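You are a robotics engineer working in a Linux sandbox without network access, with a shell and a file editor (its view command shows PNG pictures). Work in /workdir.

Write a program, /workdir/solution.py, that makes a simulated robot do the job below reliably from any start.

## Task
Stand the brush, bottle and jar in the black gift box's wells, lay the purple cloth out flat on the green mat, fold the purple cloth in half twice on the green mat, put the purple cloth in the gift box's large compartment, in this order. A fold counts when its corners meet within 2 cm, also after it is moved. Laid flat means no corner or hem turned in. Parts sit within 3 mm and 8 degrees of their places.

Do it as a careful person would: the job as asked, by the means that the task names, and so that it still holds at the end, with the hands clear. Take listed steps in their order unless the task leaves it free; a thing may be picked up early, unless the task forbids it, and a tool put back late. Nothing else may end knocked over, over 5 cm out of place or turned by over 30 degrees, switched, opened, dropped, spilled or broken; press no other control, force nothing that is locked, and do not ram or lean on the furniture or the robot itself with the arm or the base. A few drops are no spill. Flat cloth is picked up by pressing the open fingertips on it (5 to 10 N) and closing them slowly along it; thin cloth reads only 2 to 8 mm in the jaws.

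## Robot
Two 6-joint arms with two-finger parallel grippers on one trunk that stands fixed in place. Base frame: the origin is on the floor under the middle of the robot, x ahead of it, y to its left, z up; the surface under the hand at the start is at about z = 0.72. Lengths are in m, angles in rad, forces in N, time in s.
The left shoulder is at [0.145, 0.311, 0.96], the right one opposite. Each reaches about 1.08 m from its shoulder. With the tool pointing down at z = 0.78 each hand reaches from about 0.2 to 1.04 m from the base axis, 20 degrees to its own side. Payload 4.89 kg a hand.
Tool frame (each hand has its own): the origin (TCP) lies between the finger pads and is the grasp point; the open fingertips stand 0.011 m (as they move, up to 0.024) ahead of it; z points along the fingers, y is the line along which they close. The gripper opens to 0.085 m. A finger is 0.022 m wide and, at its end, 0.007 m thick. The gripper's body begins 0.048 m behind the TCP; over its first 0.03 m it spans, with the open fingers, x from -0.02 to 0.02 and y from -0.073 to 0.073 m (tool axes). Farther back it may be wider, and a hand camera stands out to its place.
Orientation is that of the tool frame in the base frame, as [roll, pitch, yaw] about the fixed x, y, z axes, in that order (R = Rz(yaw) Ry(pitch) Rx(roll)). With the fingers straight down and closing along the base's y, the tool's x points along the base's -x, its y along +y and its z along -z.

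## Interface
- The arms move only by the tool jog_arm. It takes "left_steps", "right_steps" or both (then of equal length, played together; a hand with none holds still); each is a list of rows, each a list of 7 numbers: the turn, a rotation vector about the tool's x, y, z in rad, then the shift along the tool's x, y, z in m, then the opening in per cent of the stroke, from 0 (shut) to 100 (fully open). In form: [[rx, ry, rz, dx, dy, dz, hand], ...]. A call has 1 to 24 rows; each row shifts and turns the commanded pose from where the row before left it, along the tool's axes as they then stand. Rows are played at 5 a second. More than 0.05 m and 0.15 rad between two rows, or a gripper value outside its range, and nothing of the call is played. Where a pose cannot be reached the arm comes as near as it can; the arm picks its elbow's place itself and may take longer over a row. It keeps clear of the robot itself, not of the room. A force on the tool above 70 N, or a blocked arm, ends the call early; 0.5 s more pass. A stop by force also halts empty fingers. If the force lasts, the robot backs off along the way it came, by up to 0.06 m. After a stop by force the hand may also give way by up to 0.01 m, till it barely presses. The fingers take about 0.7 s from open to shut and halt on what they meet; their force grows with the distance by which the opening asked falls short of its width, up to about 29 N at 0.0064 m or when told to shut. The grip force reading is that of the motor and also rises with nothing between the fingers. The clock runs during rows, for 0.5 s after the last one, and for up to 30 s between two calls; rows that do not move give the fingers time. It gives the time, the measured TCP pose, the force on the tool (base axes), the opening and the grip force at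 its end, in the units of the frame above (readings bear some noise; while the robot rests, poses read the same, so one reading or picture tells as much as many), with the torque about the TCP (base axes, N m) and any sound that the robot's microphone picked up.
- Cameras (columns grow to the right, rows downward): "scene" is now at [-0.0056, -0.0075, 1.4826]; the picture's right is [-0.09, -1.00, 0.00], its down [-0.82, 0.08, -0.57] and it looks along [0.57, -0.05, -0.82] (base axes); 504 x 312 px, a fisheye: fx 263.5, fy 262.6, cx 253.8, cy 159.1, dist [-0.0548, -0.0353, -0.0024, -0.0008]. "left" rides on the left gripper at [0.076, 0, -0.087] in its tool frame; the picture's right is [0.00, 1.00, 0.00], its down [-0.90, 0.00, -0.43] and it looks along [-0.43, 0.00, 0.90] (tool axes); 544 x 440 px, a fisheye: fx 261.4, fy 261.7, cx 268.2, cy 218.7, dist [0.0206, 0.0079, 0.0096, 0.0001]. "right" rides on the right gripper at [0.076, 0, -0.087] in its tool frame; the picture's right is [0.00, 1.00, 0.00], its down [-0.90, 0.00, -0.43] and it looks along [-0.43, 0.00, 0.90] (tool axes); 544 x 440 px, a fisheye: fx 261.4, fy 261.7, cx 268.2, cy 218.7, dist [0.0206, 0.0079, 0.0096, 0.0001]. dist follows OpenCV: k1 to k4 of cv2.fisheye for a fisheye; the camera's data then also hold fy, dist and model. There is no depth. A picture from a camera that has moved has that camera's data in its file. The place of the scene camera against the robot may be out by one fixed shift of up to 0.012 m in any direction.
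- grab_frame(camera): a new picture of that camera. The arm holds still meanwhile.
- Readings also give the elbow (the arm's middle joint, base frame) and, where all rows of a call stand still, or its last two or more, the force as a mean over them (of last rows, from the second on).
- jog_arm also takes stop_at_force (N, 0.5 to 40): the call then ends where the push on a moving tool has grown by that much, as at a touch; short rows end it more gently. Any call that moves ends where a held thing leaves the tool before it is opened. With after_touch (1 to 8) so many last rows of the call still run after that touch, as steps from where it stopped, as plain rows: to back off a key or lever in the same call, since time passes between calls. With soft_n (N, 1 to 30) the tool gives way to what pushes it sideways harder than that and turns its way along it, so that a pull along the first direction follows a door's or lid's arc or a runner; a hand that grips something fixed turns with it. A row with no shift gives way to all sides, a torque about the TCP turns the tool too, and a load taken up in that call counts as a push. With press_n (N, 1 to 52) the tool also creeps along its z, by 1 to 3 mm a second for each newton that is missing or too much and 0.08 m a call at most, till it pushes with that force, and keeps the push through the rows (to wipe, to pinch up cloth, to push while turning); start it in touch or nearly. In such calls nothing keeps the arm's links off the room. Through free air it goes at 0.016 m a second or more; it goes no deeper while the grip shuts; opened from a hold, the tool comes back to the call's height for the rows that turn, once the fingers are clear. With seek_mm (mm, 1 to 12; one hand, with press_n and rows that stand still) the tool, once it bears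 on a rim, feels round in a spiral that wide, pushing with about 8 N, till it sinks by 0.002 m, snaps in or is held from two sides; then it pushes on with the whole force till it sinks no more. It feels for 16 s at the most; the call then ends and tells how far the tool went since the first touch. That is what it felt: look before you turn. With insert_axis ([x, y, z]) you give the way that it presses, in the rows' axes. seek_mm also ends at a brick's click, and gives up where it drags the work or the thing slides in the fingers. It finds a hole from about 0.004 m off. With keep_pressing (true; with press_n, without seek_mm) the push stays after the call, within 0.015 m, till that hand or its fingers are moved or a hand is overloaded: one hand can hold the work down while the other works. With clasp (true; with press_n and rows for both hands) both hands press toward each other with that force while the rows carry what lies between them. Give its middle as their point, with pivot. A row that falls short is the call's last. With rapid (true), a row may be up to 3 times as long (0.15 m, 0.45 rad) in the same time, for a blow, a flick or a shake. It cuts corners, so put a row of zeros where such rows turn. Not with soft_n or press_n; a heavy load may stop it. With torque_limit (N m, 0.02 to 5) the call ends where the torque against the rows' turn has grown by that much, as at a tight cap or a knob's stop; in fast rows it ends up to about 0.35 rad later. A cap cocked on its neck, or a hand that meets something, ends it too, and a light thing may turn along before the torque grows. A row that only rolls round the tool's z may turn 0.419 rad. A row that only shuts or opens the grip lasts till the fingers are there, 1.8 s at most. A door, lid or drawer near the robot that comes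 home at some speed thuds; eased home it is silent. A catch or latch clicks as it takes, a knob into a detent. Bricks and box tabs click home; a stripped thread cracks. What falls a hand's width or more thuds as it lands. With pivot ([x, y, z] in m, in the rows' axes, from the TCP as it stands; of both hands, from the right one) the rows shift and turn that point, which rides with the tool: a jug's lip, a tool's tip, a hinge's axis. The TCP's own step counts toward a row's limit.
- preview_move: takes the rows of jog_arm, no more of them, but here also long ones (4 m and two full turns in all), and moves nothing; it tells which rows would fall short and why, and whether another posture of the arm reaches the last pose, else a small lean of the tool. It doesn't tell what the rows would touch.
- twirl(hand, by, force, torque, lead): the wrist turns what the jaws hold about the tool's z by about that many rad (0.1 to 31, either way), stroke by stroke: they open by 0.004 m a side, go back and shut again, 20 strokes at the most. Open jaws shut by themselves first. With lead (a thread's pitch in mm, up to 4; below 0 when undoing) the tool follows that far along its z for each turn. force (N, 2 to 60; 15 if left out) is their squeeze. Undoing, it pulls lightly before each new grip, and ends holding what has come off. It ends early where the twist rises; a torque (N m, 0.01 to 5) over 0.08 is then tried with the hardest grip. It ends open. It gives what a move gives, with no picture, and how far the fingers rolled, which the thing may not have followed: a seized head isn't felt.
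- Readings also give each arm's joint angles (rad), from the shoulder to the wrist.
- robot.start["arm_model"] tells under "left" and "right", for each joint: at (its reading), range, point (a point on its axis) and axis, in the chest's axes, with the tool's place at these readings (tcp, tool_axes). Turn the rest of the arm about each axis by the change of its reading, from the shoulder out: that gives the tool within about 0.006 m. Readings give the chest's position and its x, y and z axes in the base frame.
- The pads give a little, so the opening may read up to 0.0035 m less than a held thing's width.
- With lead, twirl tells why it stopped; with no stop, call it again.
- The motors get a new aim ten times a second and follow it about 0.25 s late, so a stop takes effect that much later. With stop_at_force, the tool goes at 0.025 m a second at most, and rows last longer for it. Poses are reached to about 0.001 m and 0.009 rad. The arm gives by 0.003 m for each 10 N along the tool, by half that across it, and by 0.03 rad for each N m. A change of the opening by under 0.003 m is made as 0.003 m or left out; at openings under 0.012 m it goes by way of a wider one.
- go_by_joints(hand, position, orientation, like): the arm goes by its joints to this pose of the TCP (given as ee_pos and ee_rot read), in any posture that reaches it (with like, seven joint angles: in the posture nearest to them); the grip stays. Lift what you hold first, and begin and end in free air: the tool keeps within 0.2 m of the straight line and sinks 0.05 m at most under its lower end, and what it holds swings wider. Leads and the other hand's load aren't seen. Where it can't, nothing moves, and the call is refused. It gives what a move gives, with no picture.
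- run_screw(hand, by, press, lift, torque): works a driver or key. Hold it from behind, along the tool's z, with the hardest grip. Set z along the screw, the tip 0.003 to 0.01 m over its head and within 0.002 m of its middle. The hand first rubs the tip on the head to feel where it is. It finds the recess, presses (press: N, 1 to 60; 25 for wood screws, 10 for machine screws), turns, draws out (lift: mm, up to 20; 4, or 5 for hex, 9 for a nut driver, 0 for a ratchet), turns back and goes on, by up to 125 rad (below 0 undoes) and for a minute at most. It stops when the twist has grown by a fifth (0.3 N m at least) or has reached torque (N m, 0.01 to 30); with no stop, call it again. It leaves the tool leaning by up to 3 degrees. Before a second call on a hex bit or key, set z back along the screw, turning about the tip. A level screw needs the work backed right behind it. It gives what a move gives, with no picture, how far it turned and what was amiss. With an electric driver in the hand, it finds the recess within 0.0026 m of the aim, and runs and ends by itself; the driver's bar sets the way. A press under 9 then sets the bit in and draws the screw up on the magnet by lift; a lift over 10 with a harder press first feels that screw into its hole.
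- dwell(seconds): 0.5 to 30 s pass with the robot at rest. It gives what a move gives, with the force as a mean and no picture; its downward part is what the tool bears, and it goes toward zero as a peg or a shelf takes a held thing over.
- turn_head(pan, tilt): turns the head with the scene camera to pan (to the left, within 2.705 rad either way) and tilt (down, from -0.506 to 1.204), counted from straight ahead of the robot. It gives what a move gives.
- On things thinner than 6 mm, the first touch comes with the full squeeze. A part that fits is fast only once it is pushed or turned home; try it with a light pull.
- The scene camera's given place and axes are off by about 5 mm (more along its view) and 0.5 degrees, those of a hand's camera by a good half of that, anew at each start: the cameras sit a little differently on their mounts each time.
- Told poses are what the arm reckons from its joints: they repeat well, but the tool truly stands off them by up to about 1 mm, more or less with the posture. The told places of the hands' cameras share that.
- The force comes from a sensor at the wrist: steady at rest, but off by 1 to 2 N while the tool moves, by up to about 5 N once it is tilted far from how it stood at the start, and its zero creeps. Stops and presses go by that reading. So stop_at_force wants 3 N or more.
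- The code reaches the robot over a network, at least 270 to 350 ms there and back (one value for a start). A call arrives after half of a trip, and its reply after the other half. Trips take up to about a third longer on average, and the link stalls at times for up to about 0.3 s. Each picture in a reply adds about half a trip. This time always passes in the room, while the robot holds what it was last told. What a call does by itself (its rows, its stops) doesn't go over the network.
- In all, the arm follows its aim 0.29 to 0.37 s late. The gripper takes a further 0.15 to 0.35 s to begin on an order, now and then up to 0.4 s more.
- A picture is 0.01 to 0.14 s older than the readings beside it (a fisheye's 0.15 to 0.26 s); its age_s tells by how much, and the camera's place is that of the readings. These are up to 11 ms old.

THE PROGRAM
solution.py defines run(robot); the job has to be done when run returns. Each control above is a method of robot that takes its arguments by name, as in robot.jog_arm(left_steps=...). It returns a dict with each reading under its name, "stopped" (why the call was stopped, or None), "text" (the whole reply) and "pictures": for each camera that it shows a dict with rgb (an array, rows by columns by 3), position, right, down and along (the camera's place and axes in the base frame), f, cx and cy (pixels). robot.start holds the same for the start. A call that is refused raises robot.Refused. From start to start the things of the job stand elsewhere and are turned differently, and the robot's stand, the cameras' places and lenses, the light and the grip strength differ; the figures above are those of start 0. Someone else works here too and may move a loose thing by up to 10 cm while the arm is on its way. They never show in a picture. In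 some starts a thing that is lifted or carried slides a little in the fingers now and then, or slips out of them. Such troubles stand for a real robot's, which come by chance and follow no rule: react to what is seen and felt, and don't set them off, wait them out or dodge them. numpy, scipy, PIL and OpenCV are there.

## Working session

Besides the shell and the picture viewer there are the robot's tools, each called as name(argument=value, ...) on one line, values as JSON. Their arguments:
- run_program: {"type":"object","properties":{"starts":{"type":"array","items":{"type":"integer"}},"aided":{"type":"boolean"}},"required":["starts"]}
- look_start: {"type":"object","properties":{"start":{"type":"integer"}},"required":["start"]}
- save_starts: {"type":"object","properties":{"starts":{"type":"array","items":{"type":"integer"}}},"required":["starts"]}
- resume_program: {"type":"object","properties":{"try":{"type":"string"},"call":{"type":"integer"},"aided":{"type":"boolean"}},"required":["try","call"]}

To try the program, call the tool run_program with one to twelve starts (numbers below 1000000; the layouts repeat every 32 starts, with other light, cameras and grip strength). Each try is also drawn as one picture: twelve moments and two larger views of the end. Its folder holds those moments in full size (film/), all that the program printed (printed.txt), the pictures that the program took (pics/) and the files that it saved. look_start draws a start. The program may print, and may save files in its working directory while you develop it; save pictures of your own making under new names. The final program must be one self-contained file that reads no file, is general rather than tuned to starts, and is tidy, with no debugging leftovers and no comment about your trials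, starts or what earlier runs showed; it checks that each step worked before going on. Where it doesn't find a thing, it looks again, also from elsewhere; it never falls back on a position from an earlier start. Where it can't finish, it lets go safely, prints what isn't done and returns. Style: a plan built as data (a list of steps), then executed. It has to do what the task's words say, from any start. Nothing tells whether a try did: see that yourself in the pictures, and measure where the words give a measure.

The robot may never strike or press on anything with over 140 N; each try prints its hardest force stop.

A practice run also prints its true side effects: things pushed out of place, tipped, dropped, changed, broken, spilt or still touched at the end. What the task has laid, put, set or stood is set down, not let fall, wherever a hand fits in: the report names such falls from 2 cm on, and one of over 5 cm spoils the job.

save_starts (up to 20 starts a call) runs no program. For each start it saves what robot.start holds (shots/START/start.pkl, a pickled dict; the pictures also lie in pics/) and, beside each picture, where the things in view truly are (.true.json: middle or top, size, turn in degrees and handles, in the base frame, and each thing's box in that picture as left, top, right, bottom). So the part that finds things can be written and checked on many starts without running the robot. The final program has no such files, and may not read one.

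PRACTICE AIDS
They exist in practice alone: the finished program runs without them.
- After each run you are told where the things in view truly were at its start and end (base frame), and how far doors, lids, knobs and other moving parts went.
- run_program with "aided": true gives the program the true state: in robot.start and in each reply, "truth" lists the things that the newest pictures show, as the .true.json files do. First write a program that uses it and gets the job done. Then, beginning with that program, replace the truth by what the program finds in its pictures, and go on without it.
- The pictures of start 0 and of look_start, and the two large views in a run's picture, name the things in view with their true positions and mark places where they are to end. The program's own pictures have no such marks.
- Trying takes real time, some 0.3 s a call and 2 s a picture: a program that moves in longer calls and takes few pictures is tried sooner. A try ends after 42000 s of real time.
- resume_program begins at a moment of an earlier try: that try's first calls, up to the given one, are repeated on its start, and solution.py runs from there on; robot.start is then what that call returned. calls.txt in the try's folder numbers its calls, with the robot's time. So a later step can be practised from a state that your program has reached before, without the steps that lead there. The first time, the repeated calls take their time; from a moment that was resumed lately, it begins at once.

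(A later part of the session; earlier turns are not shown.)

```bash
cd /workdir && cat dev/arms.py
```

```text
# ---------------------------------------------------------------- the arms

STROKE = 0.085


def fingertip(opening):
    """How far the fingertips stand ahead of the TCP."""
    return 0.024 - 0.013 * (max(opening - 0.01, 0) / 0.075) ** 2


def gripper_blocks(opening):
    """The gripper with its camera as blocks (low and high corner) in the tool's frame, for y >= 0."""
    tip, gap = fingertip(opening), opening / 2
    return np.array([[(-0.011, gap, tip - 0.038), (0.011, gap + 0.0075, tip)],
                     [(-0.014, gap, tip - 0.045), (0.014, gap + 0.016, tip - 0.026)],
                     [(-0.02, gap, -0.048), (0.02, gap + 0.031, tip - 0.045)],
                     [(-0.02, 0, -0.078), (0.02, max(gap + 0.031, 0.06), -0.048)],
                     [(-0.042, 0, -0.3), (0.042, 0.046, -0.078)],
                     [(0.04, 0, -0.13), (0.1, 0.025, -0.078)]])


def clearance(q, opening, points):
    """How far a gripper at q keeps from the points, and (but for its fingertips) from the table."""
    blocks, tool = gripper_blocks(opening), frame_of(q)
    middles, halves = blocks.mean(1), (blocks[:, 1] - blocks[:, 0]) / 2
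    upward = tool.axes[2] * (1, np.sign(-tool.axes[2, 1]), 1)
    above = (q[2] + middles @ upward - halves @ np.abs(upward))[1:].min() - TABLE
    local = tool.inverse()(points)
    local[:, 1] = np.abs(local[:, 1])
    outside = np.abs(local[:, None] - middles) - halves
    apart = np.linalg.norm(np.maximum(outside, 0), axis=2) + np.minimum(outside.max(2), 0)
    return min(above - 0.01, apart.min(initial=1.0))


class Slip(Trouble):
    """What a hand held has left it."""


class Arms:
    """Both arms, moved through poses in the base frame."""

    UPPER_ARM, FOREARM = 0.425, 0.3922
    REACH = 0.800            # shoulder to first wrist joint, a little short of a straight elbow
    WRIST_SIDE, WRIST_OUT, WRIST_BACK = 0.1333, 0.0997, 0.242
    ROLL = 2.9

    def __init__(self, robot):
        self.robot = robot
        self.readings = dict(robot.start)
        self.grip = {hand: STROKE for hand in HANDS}
        self.mount = {camera: np.zeros(6) for camera in HANDS + ("scene",)}
        chest = np.array(robot.start["chest position"])
        self.shoulder = {hand: chest + robot.start["arm_model"][hand]["point"][0] for hand in HANDS}

    def call(self, control, **arguments):
        try:
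            reply = getattr(self.robot, control)(**arguments)
        except self.robot.Refused as refusal:
            raise Trouble(f"{control} was refused: {refusal}") from None
        self.readings.update(reply)
        DBG.note(reply)  # dbg
        return reply

    def look(self, camera):
        picture = self.call("grab_frame", camera=camera)["pictures"][camera]
        view = View(picture, self.opening(camera) if camera in HANDS else None).remounted(self.mount[camera])
        DBG.saw(self, camera, view)  # dbg
        return view

    def place(self, hand):
        return np.array(self.readings[hand + "_ee_pos"], float)

    def frame(self, hand):
        return Frame(self.place(hand), Rotation.from_euler("xyz", self.readings[hand + "_ee_rot"]).as_matrix())

    def opening(self, hand):
        return self.readings[hand + "_opening"]

    def squeeze(self, hand):
        return self.readings[hand + "_grasp_force"]

    def pose(self, hand):
        q = pose_of(self.frame(hand))
        roll = self.readings[hand + "_joint angles"][6] * (1 if hand == "left" else -1)
        about = self.posture(hand, q)[0] + roll
        q[3] = about + wrap(q[3] - about)
        return q

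    def posture(self, hand, q):
        """The way the arm points with the hand at q, and how far out and up its forearm ends."""
        along = frame_of(q).axes[:, 2]
        wrist = q[:3] - self.WRIST_BACK * along - self.shoulder[hand]
        side = self.WRIST_SIDE * (1 if hand == "left" else -1)
        azimuth = bearing(wrist) + np.arcsin(np.clip(side / length(wrist[:2]), -1, 1))
        joint = wrist - self.WRIST_OUT * unit(np.cross(along, at_height(leftward(heading(azimuth)), 0)))
        return azimuth, np.array([joint[:2] @ heading(azimuth), joint[2]])

    def stretch(self, hand, q):
        """By how much q is too far for the arm."""
        return length(self.posture(hand, q)[1]) - self.REACH

    def forearm(self, hand, q):
        """Points along the forearm and the wrist with the hand at q."""
        azimuth, end = self.posture(hand, q)
        span = length(end)
        rise = np.arccos(np.clip((self.UPPER_ARM ** 2 + span ** 2 - self.FOREARM ** 2) / (2 * self.UPPER_ARM * span), -1, 1))
        in_plane = np.linspace(self.UPPER_ARM * heading(bearing(end) + rise), end, 5)
        points = self.shoulder[hand] + in_plane @ np.array([at_height(heading(azimuth), 0), UP])
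        return np.vstack([points, frame_of(q)(-UP * self.WRIST_BACK)])

    def azimuth(self, hand, xy):
        return self.posture(hand, pose(xy, TABLE))[0]

    def unwound(self, hand, q, period=2 * np.pi):
        """Of the poses that do the same as q, the one that turns the wrist least."""
        ahead = self.posture(hand, q)[0]
        return shifted(q, yaw=ahead + wrap(q[3] - ahead, period) - q[3])

    def twist(self, hand, q):
        return abs(q[3] - self.posture(hand, q)[0])

    def leaned(self, hand, q, way=None, most=1.2):
        """q, leaning further (outward, or along `way`) just enough to be reached; None if that fails."""
        way = unit(q[:2] - self.shoulder[hand][:2]) if way is None else way

        def excess(lean):
            return self.stretch(hand, q + pose((0, 0), 0, 0, way * lean))
        if excess(0.0) <= 0:
            return q
        if excess(most) > 0:
            return None
        return q + pose((0, 0), 0, 0, way * optimize.brentq(excess, 0.0, most, xtol=1e-3))

    def within_reach(self, hand, q):
        """The nearest pose to q that the arm reaches: leaning outward, and drawn in if that is too little."""
        inward = unit(self.shoulder[hand][:2] - q[:2])
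        most = max(1.2 - length(q[4:]), 0.01)
        for step in range(150):
            reached = self.leaned(hand, shifted(q, inward * 0.004 * step), most=most)
            if reached is not None:
                ahead = self.posture(hand, reached)[0]
                return shifted(reached, yaw=np.clip(q[3], ahead - self.ROLL, ahead + self.ROLL) - q[3])
        return q

    def play(self, paths, **options):
        """Play one (pose, opening) a row for each hand named; returns why it stopped, or None."""
        rows = {hand: [] for hand in paths}
        for hand, path in paths.items():
            before = self.frame(hand)
            for q, opening in path:
                step = before.inverse() * frame_of(q)
                rows[hand].append([*Rotation.from_matrix(step.axes).as_rotvec(), *step.place, 100 * opening / STROKE])
                before = frame_of(q)
        count = len(next(iter(rows.values())))
        for first in range(0, count, 24):
            reply = self.call("jog_arm", **{hand + "_steps": rows[hand][first:first + 24] for hand in rows}, **options)
            for hand in rows:
                self.grip[hand] = paths[hand][min(first + 24, count) - 1][1]
            if reply.get("stopped"):
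                "as much as was asked" in reply["stopped"] or DBG.log("stopped", reply["stopped"][:130])  # dbg
                return reply["stopped"]
        return None

    def move(self, routes, grips=None, step=0.045, rest=0, **options):
        """Take each hand named through its list of poses, in step with the other; returns why it stopped."""
        grips = {**self.grip, **(grips or {})}
        paths = {hand: [self.pose(hand)] for hand in routes}
        for leg in range(max(len(route) for route in routes.values())):
            ends = {hand: (paths[hand][-1], route[min(leg, len(route) - 1)]) for hand, route in routes.items()}
            count = 1
            while True:
                legs = {hand: [self.within_reach(hand, a + (b - a) * i / count) for i in range(1, count + 1)]
                        for hand, (a, b) in ends.items()}
                jumps = np.concatenate([np.diff([ends[hand][0]] + legs[hand], axis=0) for hand in legs])
                over = max(np.linalg.norm(jumps[:, :3], axis=1).max() / step,
                           np.linalg.norm(jumps[:, 3:], axis=1).max() / 0.135)
                if over <= 1 or count > 200:
                    break
                count = max(count + 1, int(count * over))
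            for hand in routes:
                paths[hand] += legs[hand]
        paths = {hand: path[1:] + [path[-1]] * rest for hand, path in paths.items()}
        stopped = self.play({hand: [(q, grips[hand]) for q in path] for hand, path in paths.items()}, **options)
        if stopped and "left the tool" in stopped:
            raise Slip("it slipped from the fingers")
        shortfall = max(length(self.place(hand) - paths[hand][-1][:3]) for hand in paths)
        if shortfall > 0.006 and not stopped: DBG.log("SHORT", {h: (np.round(self.pose(h), 3), np.round(paths[h][-1], 3)) for h in paths}, self.readings["text"][:200])  # dbg
        if shortfall > 0.02 and "stop_at_force" not in options:
            raise Trouble("an arm was held up on its way")
        return stopped

    def go(self, hand, *route, grip=None, **options):
        return self.move({hand: route}, None if grip is None else {hand: grip}, **options)

    def set_grips(self, grips, rows=2):
        return self.play({hand: [(self.pose(hand), grip)] * rows for hand, grip in grips.items()})

    def raised(self, hand, z):
        """The hand's pose, lifted to z if it is lower."""
        return shifted(self.pose(hand), z=max(0.0, z - self.place(hand)[2]))
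```

```bash
cd /workdir && cat dev/room.py dev/parts.py
```

```text
# ---------------------------------------------------------------- the workplace

class Workplace:
    """What is known of the table, and the ways of looking at it."""

    HIGH = TABLE + 0.38      # over everything on and beside the table
    LOW = TABLE + 0.14       # over everything on the box's board
    TABLE_END = 0.745        # from the mat's middle, past the box; tall furniture stands beyond

    def __init__(self, robot):
        self.arms = Arms(robot)
        self.mat = self.box = None
        self.parts = {}

    def parking(self, hand):
        return pose((0.5, self.arms.shoulder[hand][1]), self.HIGH + 0.08)

    def park(self, *hands):
        arms = self.arms
        routes = {hand: [arms.raised(hand, self.HIGH), self.parking(hand)] for hand in hands
                  if length(arms.pose(hand) - self.parking(hand)) > 0.03}
        if routes:
            arms.move(routes)

    def bring(self, hand, q, grip=None):
        """Take one hand to q over everything in its way, with the other hand parked."""
        arms = self.arms
        self.park(OTHER[hand])
        now = arms.pose(hand)
        high = length(now[:2] - q[:2]) > 0.33 or now[2] > self.HIGH
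        z = max(q[2], self.HIGH if high else self.LOW)
        arms.go(hand, arms.raised(hand, z), shifted(q, z=z - q[2]), q, grip=grip, rest=2)

    def crowding(self, hand, q):
        """How deep the arm would come into the room beside the table with the hand at q."""
        points = self.arms.forearm(hand, q)
        beyond = (points[:, :2] - self.mat) @ self.to_box - self.TABLE_END + 0.08
        return max(0.0, np.minimum(beyond, self.HIGH - points[:, 2]).max())

    def handiest(self, xy):
        """The hand that works at xy with the least strain."""
        def strain(hand):
            q = pose(xy, TABLE + 0.05)
            return self.arms.stretch(hand, q) + 1.5 * self.crowding(hand, self.arms.within_reach(hand, q))
        return min(HANDS, key=strain)

    def views_of(self, hand, xy, z, turns):
        """Pictures with the hand above xy and its wrist turned several ways."""
        arms = self.arms
        ahead = arms.azimuth(hand, xy)
        turns = sorted(turns, reverse=bool(arms.pose(hand)[3] > ahead))
        views = []
        for turn in turns:
            self.bring(hand, pose(xy, z, ahead + turn), grip=arms.grip[hand] if arms.squeeze(hand) > 3 else STROKE)
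            views.append(arms.look(hand))
        return views

    def head_views(self, pans=(0.45, -0.45, 0.0), tilt=0.92):
        self.park(*HANDS)
        views = []
        for pan in pans:
            self.arms.call("turn_head", pan=pan, tilt=tilt)
            views.append(self.arms.look("scene"))
        return views

    def survey(self, attempt):
        """Find the mat and the box with the head's camera."""
        views = self.head_views(np.array([0.45, -0.45, 0.0]) * (1 + 0.5 * attempt), 0.92 + 0.15 * (-1) ** attempt * attempt)
        corners = mat_corners(views)
        if corners is None:
            raise Trouble("the green mat is not in sight")
        self.mat = corners.mean(0)
        score, self.box = max((box_roughly(view, self.mat, 0.6) for view in views), key=lambda found: found[0])
        if score < 0.5:
            raise Trouble("the gift box is not in sight")
        ways = [unit(side) for side in corners - np.roll(corners, 1, 0)]
        self.to_box = max(ways, key=lambda way: way @ (self.box.place[:2] - self.mat))
        self.out = max(leftward(self.to_box), -leftward(self.to_box), key=lambda way: way[0])
        self.left = leftward(self.out)
        DBG.log("mat", self.mat, "out", self.out, "box", score, self.box.place)  # dbg

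    def calibrate(self, attempt):
        """Measure how each hand's camera sits on its mount, from views of the mat's lines."""
        arms = self.arms
        for hand in HANDS:
            offset = self.mat - arms.shoulder[hand][:2]
            centre = self.mat - unit(offset) * np.clip(length(offset) - 0.65, -0.06, 0.12)
            arms.mount[hand], views = np.zeros(6), []
            for turn, aside, height in ((-2.0, 0.07, 0.28), (0.0, -0.07, 0.28), (2.0, 0.07, 0.28), (2.2, -0.05, 0.14),
                                        (0.7, 0.06, 0.14), (-0.7, -0.06, 0.14), (-2.2, 0.0, 0.14)):
                xy = centre + aside * leftward(unit(offset))
                views += self.views_of(hand, xy, TABLE + height + 0.01 * attempt, [turn])
            error = mount_error(views, centre)
            DBG.log("mount", hand, error * 1000)  # dbg
            if length(error[:3]) > 0.016 or length(error[3:]) > 0.035:
                raise Trouble(f"the {hand} camera's views of the mat do not agree")
            arms.mount[hand] = error

    def find_box(self, hand):
        """Measure where the box stands now, looking wider for it if it has gone from its place."""
        for attempt in range(3):
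            wells = self.box((0.09, 0.0, 0.0))[:2]
            views = self.views_of(hand, wells, self.LOW + 0.01, (-1.57, 0.0, 1.57))
            box, share = box_closely(views, self.box)
            DBG.box(box, share)  # dbg
            if share > 0.45:
                moved, self.box = length(box.place - self.box.place), box
                if moved < 0.03:
                    return
            elif attempt == 0:
                view, = self.views_of(hand, self.box.place[:2], self.HIGH, [0.0])
                self.box = box_roughly(view, self.box.place, 0.15)[1]
            else:
                self.box = max((box_roughly(view, self.mat, 0.6) for view in self.head_views()), key=lambda f: f[0])[1]
        raise Trouble("the gift box could not be measured")

    def find_part(self, part):
        """Find roughly where a part is, with ever wider looks."""
        known = self.parts.get(part.name)
        centre = self.box.place[:2] if known is None else known.place[:2]
        away = unit(centre - self.arms.shoulder[self.handiest(centre)][:2])
        for xy in (centre, centre + 0.15 * away, (centre + self.mat) / 2, centre - 0.15 * away):
            views = self.views_of(self.handiest(xy), xy, self.HIGH - 0.03, (-2.0, 0.0, 2.0))
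            for each in PARTS:
                if each is part or each.name not in self.parts:
                    frame, overlap = spot_part(each, views, xy, 0.42)
                    DBG.part("spot", each, frame, overlap)  # dbg
                    if overlap > 0.45:
                        self.parts[each.name] = frame
                    elif each is part:
                        self.parts.pop(part.name, None)
            if part.name in self.parts:
                return
        raise Trouble(f"the {part.name} is not in sight")

    def measure_part(self, part, hand):
        """Measure a part from close by; False if it is not near where it was last seen."""
        for _ in range(3):
            xy = self.parts[part.name](UP * part.height / 2)[:2]
            views = self.views_of(hand, xy, self.LOW, (-1.57, 0.0, 1.57))
            frame, overlap = spot_part(part, views, xy, 0.14)
            if overlap > 0.45:
                frame, overlap = part_closely(part, views, frame, (1.5, 0.8))
            DBG.part("measure", part, frame, overlap)  # dbg
            if overlap <= 0.45:
                return False
            self.parts[part.name] = frame
            if length(frame(UP * part.height / 2)[:2] - xy) < 0.025 and overlap > 0.58:
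                return True
        return False

    def obstacles(self, but=None):
        """Points on the box and on the parts."""
        rim = oblong(BOX[:2] - BOX_WALL, 0.004)[0]
        clouds = [self.box(at_height(rim, z)) for z in (BOX[2], BOX[2] - 0.012)]
        for part in PARTS:
            if part is not but and part.name in self.parts:
                points = np.vstack([piece.points for piece in part.pieces])
                if not part.round:
                    points = at_height(oblong((part.width, 0.1), 0.005)[0], part.height)
                clouds.append(self.parts[part.name](points))
        return np.vstack(clouds)

# ---------------------------------------------------------------- standing the parts in their wells

# `held` is the hand's frame in the part's own; `pick` and `put` are the hand's poses at either end.
Carry = namedtuple("Carry", "cost hand held pick put opening")


class Fitter:
    """Stands the parts in the box's wells."""

    def __init__(self, room):
        self.room, self.arms = room, room.arms

    def seat(self, part):
        return self.room.box * Frame(at_height(part.well, BOX_FLOOR), np.eye(3))

    def strain(self, hand, q, opening, obstacles):
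        """How awkward it is to come down to q; infinite where that cannot be done."""
        arms = self.arms
        if arms.stretch(hand, q) > -0.002 or arms.twist(hand, q) > arms.ROLL - 0.15:
            return np.inf
        free = min(clearance(shifted(q, z=z), opening, obstacles) for z in (0.0, 0.015, 0.035))
        if free < -0.001:
            return np.inf
        return 60 * max(0.008 - free, 0) + 0.04 * arms.twist(hand, q) + 12 * self.room.crowding(hand, q)

    def grasps(self, part, frame, pitch):
        """The ways to grip the part with the fingers pitched so, each as (cost, hand's pose, its frame in the part's)."""
        lying = frame.tilt() > 0.8
        aim = frame(UP * (min(0.028, part.height / 2) if lying else part.hold))
        if lying:
            depth, yaws = 0.005, bearing(frame.axes[:, 2]) + np.array([0, np.pi])
        else:
            depth = (part.hold - part.lowest - 0.011 * np.sin(abs(pitch))) / np.cos(pitch)
            yaws = np.arange(24) * np.pi / 12 if part.round else bearing(frame.axes[:, 1]) + np.array([0, np.pi])
        for yaw in yaws:
            slope = 0.0 if part.round else np.arcsin(-frame.axes[:2, 2] @ heading(yaw))
            for roll in (0.0,) if part.round else (0.0, -0.12, 0.12, -0.24, 0.24):
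                square = frame_of(pose(aim, aim[2], yaw, heading(yaw) * (pitch + slope)))
                back = Frame(UP * (depth - fingertip(part.width)), np.eye(3))
                rolled = Frame(aim, turned(at_height(heading(yaw), 0) * roll) @ square.axes)
                upright = frame if part.round else Frame(frame.place, turned(UP * yaw) @ turned([0, -slope, 0]) @ turned(UP * np.pi / 2))
                yield 3 * abs(roll), pose_of(rolled * back), upright.inverse() * square * back

    def best_carry(self, part, goals, pitches):
        """The least awkward way to take the part to one of the goals (frames), or None."""
        frame, obstacles, best = self.room.parts[part.name], self.room.obstacles(part), None
        for hand in HANDS:
            for pitch in pitches:
                picks = []
                for cost, q, held in self.grasps(part, frame, pitch):
                    q = self.arms.unwound(hand, q)
                    picks += [(cost + extra + self.strain(hand, q, part.width + play, obstacles), q, held, part.width + play)
                              for extra, play in ((0.0, 0.02), (0.15, 0.008))]
                picks = sorted((each for each in picks if np.isfinite(each[0])), key=lambda each: each[0])
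                for cost, pick, held, opening in picks[:1 if frame.tilt() < 0.8 else 4]:
                    for goal in goals:
                        put = self.arms.unwound(hand, pose_of(goal * held))
                        total = cost + 1.5 * abs(pitch) + self.strain(hand, put, part.width + 0.008, obstacles)
                        if total < (np.inf if best is None else best.cost):
                            best = Carry(total, hand, held, pick, put, opening)
        return best

    def free_spot(self, part):
        """A place on the mat, clear of the things, that both hands come near."""
        room = self.room
        spots = [room.mat + a * room.out + b * room.left for a in np.linspace(-0.15, 0.15, 7) for b in np.linspace(-0.15, 0.15, 7)]
        obstacles = room.obstacles(part)[:, :2]
        return min(spots, key=lambda xy: max(length(xy - self.arms.shoulder[hand][:2]) for hand in HANDS)
                   + 5 * max(0.0, 0.13 - np.linalg.norm(obstacles - xy, axis=1).min()))

    def plan(self, part):
        """The next carry, and whether it ends in the well; else it ends on the mat, upright where it can."""
        frame, spot = self.room.parts[part.name], self.free_spot(part)
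        spins = [Frame((0, 0, 0), turned(UP * yaw)) for yaw in np.arange(24) * np.pi / 12]
        standing = [Frame(at_height(spot, TABLE), spin.axes) for spin in spins]
        gentle = np.array([0.0, -0.08, 0.08, -0.16, 0.16, -0.25, 0.25, -0.35, 0.35, -0.45])
        if frame.tilt() < 0.8:
            carry = self.best_carry(part, [self.seat(part) * spin for spin in spins[::1 if part.round else 12]], gentle)
            if carry and carry.cost < 1.6:
                return carry, True
            return self.best_carry(part, standing, gentle), False
        carry = self.best_carry(part, standing, (-1.0, -1.1)) if length(frame.place[:2] - spot) < 0.1 else None
        if carry is None:
            axes = turned(UP * (bearing(-self.room.to_box) - bearing(frame.axes[:, 2]))) @ frame.axes
            carry = self.best_carry(part, [Frame(at_height(spot, TABLE + part.width / 2) - axes[:, 2] * part.height / 2, axes)], gentle)
        return carry, False

    def still_there(self, part, hand):
        """Whether one more picture shows the part where it was measured."""
        known = self.room.parts[part.name]
        view = self.arms.look(hand)
        if not view.shows(known(UP * part.height)):
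            return True
        frame, overlap = part_closely(part, [view], known, (1.5,))
        moved = view.cast(frame(UP * part.hold), TABLE) - view.cast(known(UP * part.hold), TABLE)
        DBG.log("still there", round(overlap, 2), moved * 1000)  # dbg
        return overlap > 0.4 and length(moved) < 0.004

    def pick(self, part, carry):
        arms, hand = self.arms, carry.hand
        self.room.bring(hand, shifted(carry.pick, z=0.075), grip=STROKE)
        if not self.still_there(part, hand):
            raise Trouble(f"the {part.name} has been moved")
        arms.go(hand, shifted(carry.pick, z=0.045), grip=carry.opening, rest=1)
        if arms.go(hand, carry.pick, step=0.006, stop_at_force=4):
            raise Trouble(f"the fingers met something on the way to the {part.name}")
        arms.go(hand, carry.pick, rest=1)
        error = frame_of(carry.pick).inverse() * arms.frame(hand)
        arms.play({hand: [(arms.pose(hand), opening) for opening in (part.width + 0.004, part.width - 0.003, 0.0, 0.0)]})
        DBG.log("gripped", arms.opening(hand), arms.squeeze(hand), error.place * 1000)  # dbg
        if not self.holds(part, hand):
            raise Trouble(f"the fingers missed the {part.name}")
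        return carry.held * Frame(error.place * (1, 0, 1), error.axes)

    def holds(self, part, hand):
        return part.width - 0.006 < self.arms.opening(hand) < part.width + 0.003 and self.arms.squeeze(hand) > 3

    def carry_over(self, part, carry):
        """Lift the part just over what lies on its way, and bring it above its goal."""
        arms, hand = self.arms, carry.hand
        obstacles = self.room.obstacles(part)
        way = np.linspace(carry.pick[:2], carry.put[:2], 12)
        near = np.linalg.norm(obstacles[:, None, :2] - way, axis=2).min(1) < 0.09
        z = obstacles[near, 2].max(initial=TABLE + 0.01) + 0.016 + length(carry.held.place)
        arms.go(hand, shifted(arms.pose(hand), z=0.015), step=0.008)
        DBG.inhand("lifted", self, part, hand, carry.held)  # dbg
        arms.go(hand, arms.raised(hand, z), shifted(carry.put, z=max(z - carry.put[2], 0.02)), step=0.03, rest=2)
        if not self.holds(part, hand):
            raise Slip(f"the {part.name} slipped from the fingers")

    def lower(self, hand, put):
        """Lower the held part to `put`; returns how far above it the part came to bear."""
        arms = self.arms
        arms.go(hand, shifted(put, z=0.018), step=0.012, rest=1)
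        arms.go(hand, shifted(put, z=0.016), rest=1)
        arms.go(hand, shifted(put, z=-0.005), step=0.002, stop_at_force=4)
        DBG.log("lowered", (arms.place(hand) - put[:3]) * 1000, arms.readings[hand + "_force"])  # dbg
        return arms.place(hand)[2] - put[2]

    def let_go(self, part, hand):
        arms = self.arms
        arms.set_grips({hand: part.width + 0.008}, 4)
        arms.go(hand, shifted(arms.pose(hand), z=0.05), step=0.015)

    def insert(self, part, carry, held):
        room, arms, hand = self.room, self.arms, carry.hand
        spin = self.seat(part).inverse() * frame_of(carry.put) * carry.held.inverse()
        box, share = box_closely([arms.look(hand)], room.box)
        DBG.inhand("over", self, part, hand, held); DBG.log("box check", share, (box.place - room.box.place) * 1000)  # dbg
        if share < 0.35 or length(box(at_height(part.well, 0)) - room.box(at_height(part.well, 0))) > 0.0025:
            room.find_box(hand)
        put = arms.unwound(hand, pose_of(self.seat(part) * spin * held))
        if length(arms.place(hand)[:2] - put[:2]) > 0.01:
            room.bring(hand, shifted(put, z=0.03))
        if self.lower(hand, put) > 0.005:
            DBG.inhand("stuck", self, part, hand, held)  # dbg
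            arms.play({hand: [(arms.pose(hand), 0.0)] * 3}, press_n=8, seek_mm=4, insert_axis=list(-arms.frame(hand).axes[2]))
            DBG.log("seek", (arms.place(hand) - put[:3]) * 1000, arms.readings["text"][:300])  # dbg
        self.let_go(part, hand)
        room.parts[part.name] = self.seat(part) * spin

    def seated(self, part):
        """Whether the part is seen to stand in its well."""
        room = self.room
        xy = self.seat(part).place[:2]
        views = room.views_of(room.handiest(xy) if self.arms.place("left")[2] > room.HIGH < self.arms.place("right")[2]
                              else min(HANDS, key=lambda hand: self.arms.place(hand)[2]), xy, room.LOW + 0.005, (-1.57, 1.57))
        box, share = box_closely(views, room.box)
        if share > 0.35:
            room.box = box
        frame, overlap = part_closely(part, views, self.seat(part), sunk=INSERT_TOP - BOX_FLOOR)
        off = self.seat(part).inverse() * frame
        skew = 0.0 if part.round else max(off.tilt(), abs(wrap(bearing(off.axes[:, 0]), np.pi)))
        DBG.log("seated?", part.name, round(share, 2), round(overlap, 2), off(UP * part.hold) * 1000 - UP * part.hold * 1000, round(np.degrees(skew), 1)); DBG.seat(part)  # dbg
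        miss = off(UP * part.hold) - UP * part.hold
        return share > 0.35 and overlap > 0.5 and length(miss[:2]) < 0.003 and abs(miss[2]) < 0.004 and skew < 0.09

    def stand(self, part, attempt):
        room = self.room
        for _ in range(4):
            if part.name not in room.parts:
                room.find_part(part)
            xy = room.parts[part.name].place[:2]
            if not room.measure_part(part, room.handiest(xy)):
                room.find_part(part)
                continue
            carry, home = self.plan(part)
            if carry is None:
                raise Trouble(f"there is no room to grip the {part.name}")
            DBG.log("carry", part.name, home, round(carry.cost, 2), carry.hand, carry.pick, carry.put, carry.opening)  # dbg
            if home:
                if carry.hand != room.handiest(xy) and not room.measure_part(part, carry.hand):
                    continue
                room.find_box(carry.hand)
                carry, home = self.plan(part)
            held = self.pick(part, carry)
            self.carry_over(part, carry)
            if home:
                self.insert(part, carry, held)
                if self.seated(part):
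                    return
                raise Trouble(f"the {part.name} does not sit in its well")
            self.lower(carry.hand, carry.put)
            self.let_go(part, carry.hand)
            room.parts[part.name] = frame_of(carry.put) * carry.held.inverse()
        raise Trouble(f"the {part.name} could not be brought to its well")
```

```bash
cd /workdir && cat dev/sheet.py dev/e6.py
```

```text
# ---------------------------------------------------------------- seeing the cloth

SIDE = 0.29                  # the cloth's edge


def purpleness(rgb):
    """Positive on the purple cloth, negative on the blue table, the green mat and grey things."""
    r, g, b = np.log(cv2.GaussianBlur(rgb.astype(np.float32), (0, 0), 0.7) + 6).transpose(2, 0, 1)
    return np.minimum(r - g - 0.06, b - g - 0.18)


def unhidden(view):
    """1 where a picture shows the room, 0 on the camera's own fingers and its dark rim."""
    rows, columns = view.rgb.shape[:2]
    seen = np.zeros((rows, columns), np.float32)
    cv2.circle(seen, tuple(int(c) for c in view.middle), int(1.05 * view.focal[0]), 1.0, -1)
    if view.opening is not None:
        seen[int(view.middle[1] + 0.11 * view.focal[1]):] = 0
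    seen[[0, -1]] = seen[:, [0, -1]] = 0
    return seen


class Outline:
    """The cloth's outline on the table, anticlockwise in even steps."""

    STEP = 0.002

    def __init__(self, points):
        closed = np.vstack([points, points[:1]])
        run = np.append(0, np.cumsum(np.linalg.norm(np.diff(closed, axis=0), axis=1)))
        at = np.arange(0, run[-1], self.STEP)
        self.points = np.stack([np.interp(at, run, closed[:, i]) for i in (0, 1)], 1)
        shape = self.points.astype(np.float32)
        if cv2.contourArea(shape, oriented=True) < 0:
            self.points = self.points[::-1]
        moments = cv2.moments(shape * 1000)
        self.area = moments["m00"] * 1e-6
        self.centre = np.array([moments["m10"], moments["m01"]]) / moments["m00"] * 1e-3
        self.cut_off = False

    def arms_of(self, span):
        steps = int(span / self.STEP)
        return np.roll(self.points, -steps, 0) - self.points, np.roll(self.points, steps, 0) - self.points

    def angles(self, span):
        """The inner angle at each point, between the points `span` along the outline on either side."""
        ahead, behind = self.arms_of(span)
        return (np.arctan2(behind[:, 1], behind[:, 0]) - np.arctan2(ahead[:, 1], ahead[:, 0])) % (2 * np.pi)

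    def tips(self, span=0.024, bluntest=2.4):
        """The outline's points, each as (place, inner angle, inward way)."""
        angles = self.angles(span)
        ahead = self.arms_of(span)[0]
        sharpest = ndimage.minimum_filter1d(angles, int(1.5 * span / self.STEP), mode="wrap")
        return [(self.points[i], angles[i], heading(bearing(ahead[i]) + angles[i] / 2))
                for i in np.flatnonzero((angles == sharpest) & (angles < bluntest))]


def cloth_outline(views, near, half=0.4, cell=0.0015, z=TABLE + 0.002):
    """The outline that all the views agree on, or None where they show no cloth."""
    chart = Chart(near, half, cell)
    points = chart.points(z)
    score = np.full(points.shape[:2], np.inf, np.float32)
    for view in views:
        seen = view.sample(unhidden(view), points) > 0.99
        score[seen] = np.minimum(score, view.sample(purpleness(view.rgb), points))[seen]
    unseen = np.isinf(score)
    mask = ndimage.binary_opening(ndimage.binary_closing((score > 0) & ~unseen, iterations=2))
    contours = cv2.findContours(mask.astype(np.uint8), cv2.RETR_EXTERNAL, cv2.CHAIN_APPROX_NONE)[0]
    contour = max(contours, key=cv2.contourArea, default=None)
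    if contour is None or cv2.contourArea(contour) * cell ** 2 < 0.002:
        return None
    cells = contour[:, 0]
    outline = Outline(chart.place(ndimage.gaussian_filter1d(cells.astype(float), 1.0, axis=0, mode="wrap")))
    outline.cut_off = bool(ndimage.binary_dilation(unseen, iterations=3)[cells[:, 1], cells[:, 0]].any())
    return outline


class Lab:
    def __init__(self, robot):
        self.a = a = Arms(robot)
        DBG.arms = a; DBG.note(robot.start)
        a.look('scene')
        t = DBG.truth['green mat']
        self.mat = np.array(t['top'][:2])
        box = np.array(DBG.truth['black gift box']['centre'][:2])
        ways = [heading(np.radians(t['yaw']) + k * np.pi / 2) for k in range(4)]
        tobox = max(ways, key=lambda w: w @ (box - self.mat))
        self.out = max([leftward(tobox), -leftward(tobox)], key=lambda w: w[0])
        self.left = leftward(self.out)
        self.holder = 'left' if tobox @ self.left > 0 else 'right'
        self.picker = OTHER[self.holder]
        self.mid = self.mat - 0.04 * tobox
        self.mid = self.mid + self.out * (0.55 - self.mid @ self.out)
        self.tobox = tobox

    def side(self, h):
        return self.left * (1 if h == 'left' else -1)

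    def watch_pose(self, h, xy, height=0.33, yaw=None):
        yaw = bearing(self.out) if yaw is None else yaw
        return pose(xy + heading(yaw) * (0.076 - 0.12 * (height + 0.087)), TABLE + height, yaw)

    def rise(self, h, z):
        q = self.a.pose(h); q[2] = max(q[2], z); return q


    def holds(self, h):
        return self.a.opening(h) > 0.001 and self.a.readings[h + '_grasp_force'] > 3

    def pinch_pose(self, h, xy, closing):
        a = self.a
        yaw = a.easy_yaw(h, xy, closing + np.pi / 2)
        q = pose(xy, TABLE + 0.022, yaw)
        out = heading(yaw) * np.sign(heading(yaw) @ (xy - a.shoulder[h][:2]))
        q2 = a.leaned(h, q, out, 0.55)
        q = q2 if q2 is not None else a.within_reach(h, q)
        q[:2] -= unit(q[4:]) * 0.022 * np.sin(length(q[4:]))
        return q

    def pinch(self, spots, width=45, press=7):
        a = self.a
        qs = {h: self.pinch_pose(h, *spots[h]) for h in spots}
        a.move({h: [self.rise(h, TABLE + 0.09), shifted(q, z=0.07), shifted(q, z=0.012)] for h, q in qs.items()}, {h: width for h in qs})
        for h, q in qs.items():
            a.go(h, shifted(q, z=-0.012), step=0.008, stop_at_force=4)
            q = a.pose(h); t0 = DBG.now()
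            a.play({h: [(shifted(q, z=0.0003 * i), g) for i, g in enumerate(np.linspace(width, 0, 7))] + [(shifted(q, z=0.0018), 0)]}, press_n=press)
            DBG.log('pinch', h, 'touch', q[:3], 'end', a.place(h)[2], a.force(h), 'opening', a.opening(h), 'took', round(DBG.now() - t0, 1))
        a.move({h: [shifted(a.pose(h), z=0.015)] for h in qs}, step=0.008, rest=1)
        DBG.log('   holds', [(self.holds(h), a.opening(h)) for h in qs])
        return all(self.holds(h) for h in qs)

    def take_tip(self, h, t):
        for depth, width in ((0.026, 45), (0.034, 60)):
            if self.pinch({h: (t[0] + depth * t[2], bearing(t[2]))}, width):
                return True
        return False

    def shake(self, hands, way=(0, 0), z=-0.1, times=2):
        a = self.a
        a.play({h: [(shifted(a.pose(h), np.array(way) * k, z * k), 0) for k in [1, 0] * times + [0]] for h in hands}, rapid=True)

    def trail(self, h):
        a = self.a; s = self.side(h); o = OTHER[h]
        mid = self.mid - 0.05 * self.out
        start, end = mid - 0.2 * s, mid + 0.3 * s
        yaw = a.pose(h)[3]
        a.move({h: [self.rise(h, TABLE + 0.3), pose(mid, TABLE + 0.5, yaw)], o: [self.rise(o, TABLE + 0.3), pose(mid - 0.5 * s, TABLE + 0.38, bearing(self.out))]})
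        self.shake([h], self.out * 0.1, 0.0)
        a.go(h, pose(start, TABLE + 0.41, yaw), pose(start + 0.14 * s, TABLE + 0.30, yaw), pose(end - 0.08 * s, TABLE + 0.06, yaw), pose(end, TABLE + 0.04, yaw))

    def pair(self, centre, z, span, yaws):
        return {h: pose(centre + self.side(h) * span / 2, TABLE + z, yaws[h]) for h in HANDS}

    def both(self, *legs, **kw):
        return self.a.move({h: [l[h] for l in legs] for h in HANDS}, **kw)

    def lift(self, centre, z, force=3.5):
        a = self.a
        ql, qr = a.pose('left'), a.pose('right')
        span = length(ql[:2] - qr[:2]); turn = wrap(bearing(self.left) - bearing(ql[:2] - qr[:2]))
        yaws = {h: a.pose(h)[3] + turn for h in HANDS}
        self.both({h: shifted(a.pose(h), z=0.12) for h in HANDS}, self.pair(centre, z, span - 0.005, yaws))
        self.both(self.pair(centre, z, max(min(span + 0.15, 0.43), span + 0.01), yaws), step=0.006, stop_at_force=force)
        wide = length(a.place('left') - a.place('right'))
        DBG.log('span', round(span, 3), 'taut', round(wide, 3), 'openings', [a.opening(h) for h in HANDS])
        return wide, yaws

    def spread(self):
        wide, yaws = self.lift(self.mid, 0.40)
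        span = wide - 0.012
        at = lambda along, z: self.pair(self.mid + self.out * along, z, span, yaws)
        self.both(at(0, 0.40))
        self.shake(HANDS, self.out * 0.09, 0.0)
        self.both(at(0.22, 0.32), at(0.11, 0.22), at(-0.11, 0.05), at(-0.16, 0.035))

    def release(self, hands, width=55):
        a = self.a
        a.set_grips({h: width for h in hands})
        a.move({h: [shifted(a.pose(h), z=0.06)] for h in hands})

    def view_cloth(self, tag, c, h=None, height=0.33):
        a = self.a
        if h is None:
            h = min(HANDS, key=lambda h: length(c - a.shoulder[h][:2]))
            o = OTHER[h]
            a.move({o: [pose(c + 0.42 * self.side(o) - 0.1 * self.out, TABLE + 0.3, bearing(self.out))], h: [self.watch_pose(h, c, height)]}, {h: 100})
        else:
            a.go(h, self.watch_pose(h, c, height), grip=100)
        v = a.look(h); DBG.cloth(tag)
        o = cloth_outline([v], c)
        if o.cut_off:
            c = o.centre
            a.go(h, self.watch_pose(h, c, height + 0.05)); v = a.look(h)
            o = cloth_outline([v], c)
        DBG.log(tag, 'area', round(o.area / SIDE ** 2, 3), 'cut', o.cut_off, 'tips', [int(np.degrees(t[1])) for t in o.tips()])
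        o.view = v
        return o

    def free_edges(self, o):
        tips = [t for t in o.tips() if abs(t[1] - np.pi / 2) < 0.38]
        found = []
        if o.area > 0.58 * SIDE ** 2:
            for s, t in zip(tips, tips[1:] + tips[:1]):
                d = t[0] - s[0]
                if 0.88 * SIDE < length(d) < 1.08 * SIDE and abs(wrap(bearing(s[2]) - bearing(d) - np.pi / 4)) < 0.4 and abs(wrap(bearing(t[2]) - bearing(d) - 3 * np.pi / 4)) < 0.4:
                    found.append((s, t))
        return found

    def open_out(self, o):
        a = self.a
        h = min(HANDS, key=lambda h: length(o.centre - a.shoulder[h][:2]))
        t = max(o.tips(), key=lambda t: length(t[0] - o.centre) - 0.05 * abs(t[1] - 1.4))
        DBG.pic('heap', o.view, o.centre, marks=[t[0]], outline=o.points)
        if not self.take_tip(h, t):
            return
        self.trail(h)
        k = OTHER[h]
        grip = a.place(h)[:2]
        o = self.view_cloth('kite', grip - 0.28 * self.side(h), k, 0.28)
        tips = o.tips(bluntest=2.6)
        far = max(tips, key=lambda t: length(t[0] - grip)); R = length(far[0] - grip)
        sh = [t for t in tips if length(t[0] - far[0]) > 0.04 and length(t[0] - grip) > 0.72 * R]
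        t = max(sh, key=lambda t: length(t[0] - grip)) if sh else far
        DBG.log('kite', [(round(length(t[0] - grip), 3), int(np.degrees(t[1]))) for t in tips])
        DBG.pic('kite', o.view, grip - 0.22 * self.side(h), marks=[t[0]], outline=o.points)
        ok = self.take_tip(k, t)
        p, k = self.picker, self.holder
        for i in range(3):
            if not ok: break
            self.spread()
            line = a.place(p)[:2], a.place(k)[:2]
            self.release([p])
            c = (line[0] + line[1]) / 2 + 0.14 * self.out + self.side(p) * 0.06
            o = self.view_cloth('laid', c, p)
            t = max(o.tips(), key=lambda t: t[0] @ self.out)
            DBG.pic('laid%d' % i, o.view, c - self.side(p) * 0.06, marks=[t[0]], outline=o.points)
            if self.free_edges(o) or not self.holds(k) or i == 2 or (i == 1 and o.area < 0.5 * SIDE ** 2):
                break
            ok = self.take_tip(p, t)
        self.release([h for h in HANDS if a.grip[h] == 0])

    def lay_by(self, edge):
        a = self.a
        s, t = edge
        normal = -leftward(unit(t[0] - s[0]))
        sign = 1 if normal @ self.out > 0 else -1
        ends = dict(zip(('right', 'left') if sign > 0 else ('left', 'right'), (s, t)))
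        if not self.pinch({h: (e[0] + 0.026 * e[2], bearing(e[2])) for h, e in ends.items()}):
            self.release(HANDS); return
        lead = self.out * sign
        end = self.goal + lead * (SIDE / 2 - 0.02)
        wide, yaws = self.lift(end - lead * 0.33, 0.34, 3.0)
        span = wide - 0.006
        at = lambda back, z: self.pair(end - lead * back, z, span, yaws)
        self.both(at(0.36, 0.31), at(0.26, 0.23), at(0.06, 0.05), at(0.0, 0.028), step=0.03)
        self.release(HANDS)

    def square(self, o):
        r = cv2.minAreaRect((o.points * 1000).astype(np.float32))
        c = cv2.boxPoints(r) / 1000
        if cv2.contourArea(c, oriented=True) < 0: c = c[::-1]
        gaps = [np.linalg.norm(o.points - p, axis=1).min() for p in c]
        return c.astype(float), np.array(r[1]) / 1000, np.array(gaps)

    def rel(self, tag, idx):
        a = self.a; a.look('scene'); c = DBG.corners()
        for h, i in idx.items():
            DBG.log('  ', tag, h, 'corner-tcp (f,l,z)', np.array([(c[i, :2] - a.place(h)[:2]) @ self.out, (c[i, :2] - a.place(h)[:2]) @ self.side(h), c[i, 2] - a.place(h)[2]]).round(3))

    def fold1(self, o, how, lean):
        a = self.a
        c, _, _ = self.square(o)
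        near = np.argsort(c @ self.out)[:2]; far = np.argsort(c @ self.out)[2:]
        src = dict(zip(('right', 'left'), c[near[np.argsort(c[near] @ self.left)]]))
        dst = dict(zip(('right', 'left'), c[far[np.argsort(c[far] @ self.left)]]))
        f = unit(dst['left'] - src['left']); ins = {'left': -leftward(f), 'right': leftward(f)}
        tc = DBG.corners()
        idx = {h: int(np.argmin(np.linalg.norm(tc[:, :2] - src[h], axis=1))) for h in HANDS}
        jdx = {h: int(np.argmin(np.linalg.norm(tc[:, :2] - dst[h], axis=1))) for h in HANDS}
        d1, d2, width = {'diag': (0.0185, 0.0185, 45), 'edge': (0.022, 0.016, 45), 'small': (0.010, 0.015, 33), 'sdiag': (0.012, 0.012, 36)}[how]
        spots = {h: (src[h] + d1 * f + d2 * ins[h], bearing(f + ins[h]) if 'diag' in how else bearing(f)) for h in HANDS}
        if not self.pinch(spots, width):
            self.release(HANDS); return False
        self.rel('pinched', idx)
        q0 = {h: a.pose(h) for h in HANDS}
        def at(s, z, l):
            out = {}
            for h in HANDS:
                e = dst[h] - (d1 + 0.003) * f + d2 * ins[h]
                twist = 2 * wrap(bearing(f) - spots[h][1], np.pi) if how == 'sdiag' else 0
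                out[h] = pose(q0[h][:2] + s * (e - q0[h][:2]) + f * 0.024 * np.sin(l), TABLE + z + 0.024 * np.cos(l), q0[h][3] + twist * min(1, s * 1.3), -f * l)
            return out
        self.both(at(0.15, 0.06, 0), at(0.35, 0.095, 0.3 * lean), at(0.55, 0.10, 0.6 * lean), at(0.8, 0.055, lean), at(1.0, 0.012 + 0.03 * np.sin(lean), lean), step=0.02)
        self.rel('carried', idx)
        DBG.log('   base moved', (DBG.corners() - tc)[list(jdx.values())].round(3).tolist())
        DBG.save('carried', a.look('left').rgb[60:400, 100:440])
        self.release(HANDS, 45)
        o = self.view_cloth('fold1', np.mean(list(dst.values()), 0) - 0.07 * f, height=0.22)
        c = DBG.corners()
        DBG.log('FOLD1', how, lean, [np.array([(c[idx[h]] - c[jdx[h]])[:2] @ f, (c[idx[h]] - c[jdx[h]])[:2] @ ins[h], (c[idx[h]] - c[jdx[h]])[2]]).round(3) for h in HANDS])
        DBG.pic('fold1' + how, o.view, o.centre, half=0.18)
        return o

    def fold2(self, o, depth, width):
        a = self.a
        c, _, _ = self.square(o)
        order = np.argsort(c @ self.left)
        h = min(HANDS, key=lambda h: length(o.centre - a.shoulder[h][:2]))
        src, dst = c[order[:2]].mean(0), c[order[2:]].mean(0)
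        f = unit(dst - src)
        if not self.pinch({h: (src + depth * f, bearing(f))}, width):
            self.release([h]); return False
        q0 = a.pose(h); e = dst - depth * f
        at = lambda s, z: pose(q0[:2] + s * (e - q0[:2]), TABLE + z + 0.024, q0[3])
        a.go(h, at(0.15, 0.06), at(0.35, 0.095), at(0.55, 0.1), at(0.8, 0.055), at(1.0, 0.014), step=0.02)
        DBG.save('carried2', a.look(h).rgb[60:400, 100:440]); DBG.cloth('carried2')
        self.release([h], 45)
        o = self.view_cloth('fold2', dst - 0.07 * f, h, height=0.2)
        c = DBG.corners()
        DBG.log('FOLD2', depth, width, (c - c.mean(0)).round(3).tolist())
        DBG.pic('fold2', o.view, o.centre, half=0.14)

def run(robot):
    L = Lab(robot); a = L.a
    n = int(os.getcwd().split('start')[-1])
    L.goal = L.mat + 0.055 * L.tobox * (1 if L.mat[0] > 0.7 else -0.3) + L.out * (-0.05 if L.mat[0] > 0.7 else 0.05)
    c = np.array(DBG.truth['purple cloth']['centre'][:2])
    a.move({h: [L.rise(h, TABLE + 0.3)] for h in HANDS})
    o = L.view_cloth('start', c, L.picker, 0.28)
    passes = 0
    while DBG.now() < 235:
        edges = L.free_edges(o)
        _, size, gaps = L.square(o)
        DBG.log('size', size, 'gaps', gaps, 'edges', len(edges))
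        if passes and gaps.max() < 0.02 and size.min() > 0.255:
            break
        if edges:
            e = max(edges, key=lambda e: abs(unit(e[1][0] - e[0][0]) @ L.left))
            DBG.pic('edge', o.view, o.centre, marks=[e[0][0], e[1][0]], outline=o.points)
            L.lay_by(e); passes += 1; c = L.goal
        else:
            L.open_out(o); c = L.mid - 0.03 * L.out
        o = L.view_cloth('free', c)
    DBG.pic('flat', o.view, o.centre, outline=o.points)
    if o.area > 0.85 * SIDE ** 2:
        o = L.fold1(o, *[('diag', 0), ('edge', 0), ('small', 0), ('sdiag', 0), ('edge', 0.7), ('small', 0.7)][ORDER.index(n) % 6])
        if o:
            L.fold2(o, *[(0.022, 45), (0.012, 36)][ORDER.index(n) % 2])
    DBG.log('real', time.time() - DBG.t0)
ORDER = [4, 7, 9, 12, 13, 14, 18, 21, 8, 10, 16, 31]
```

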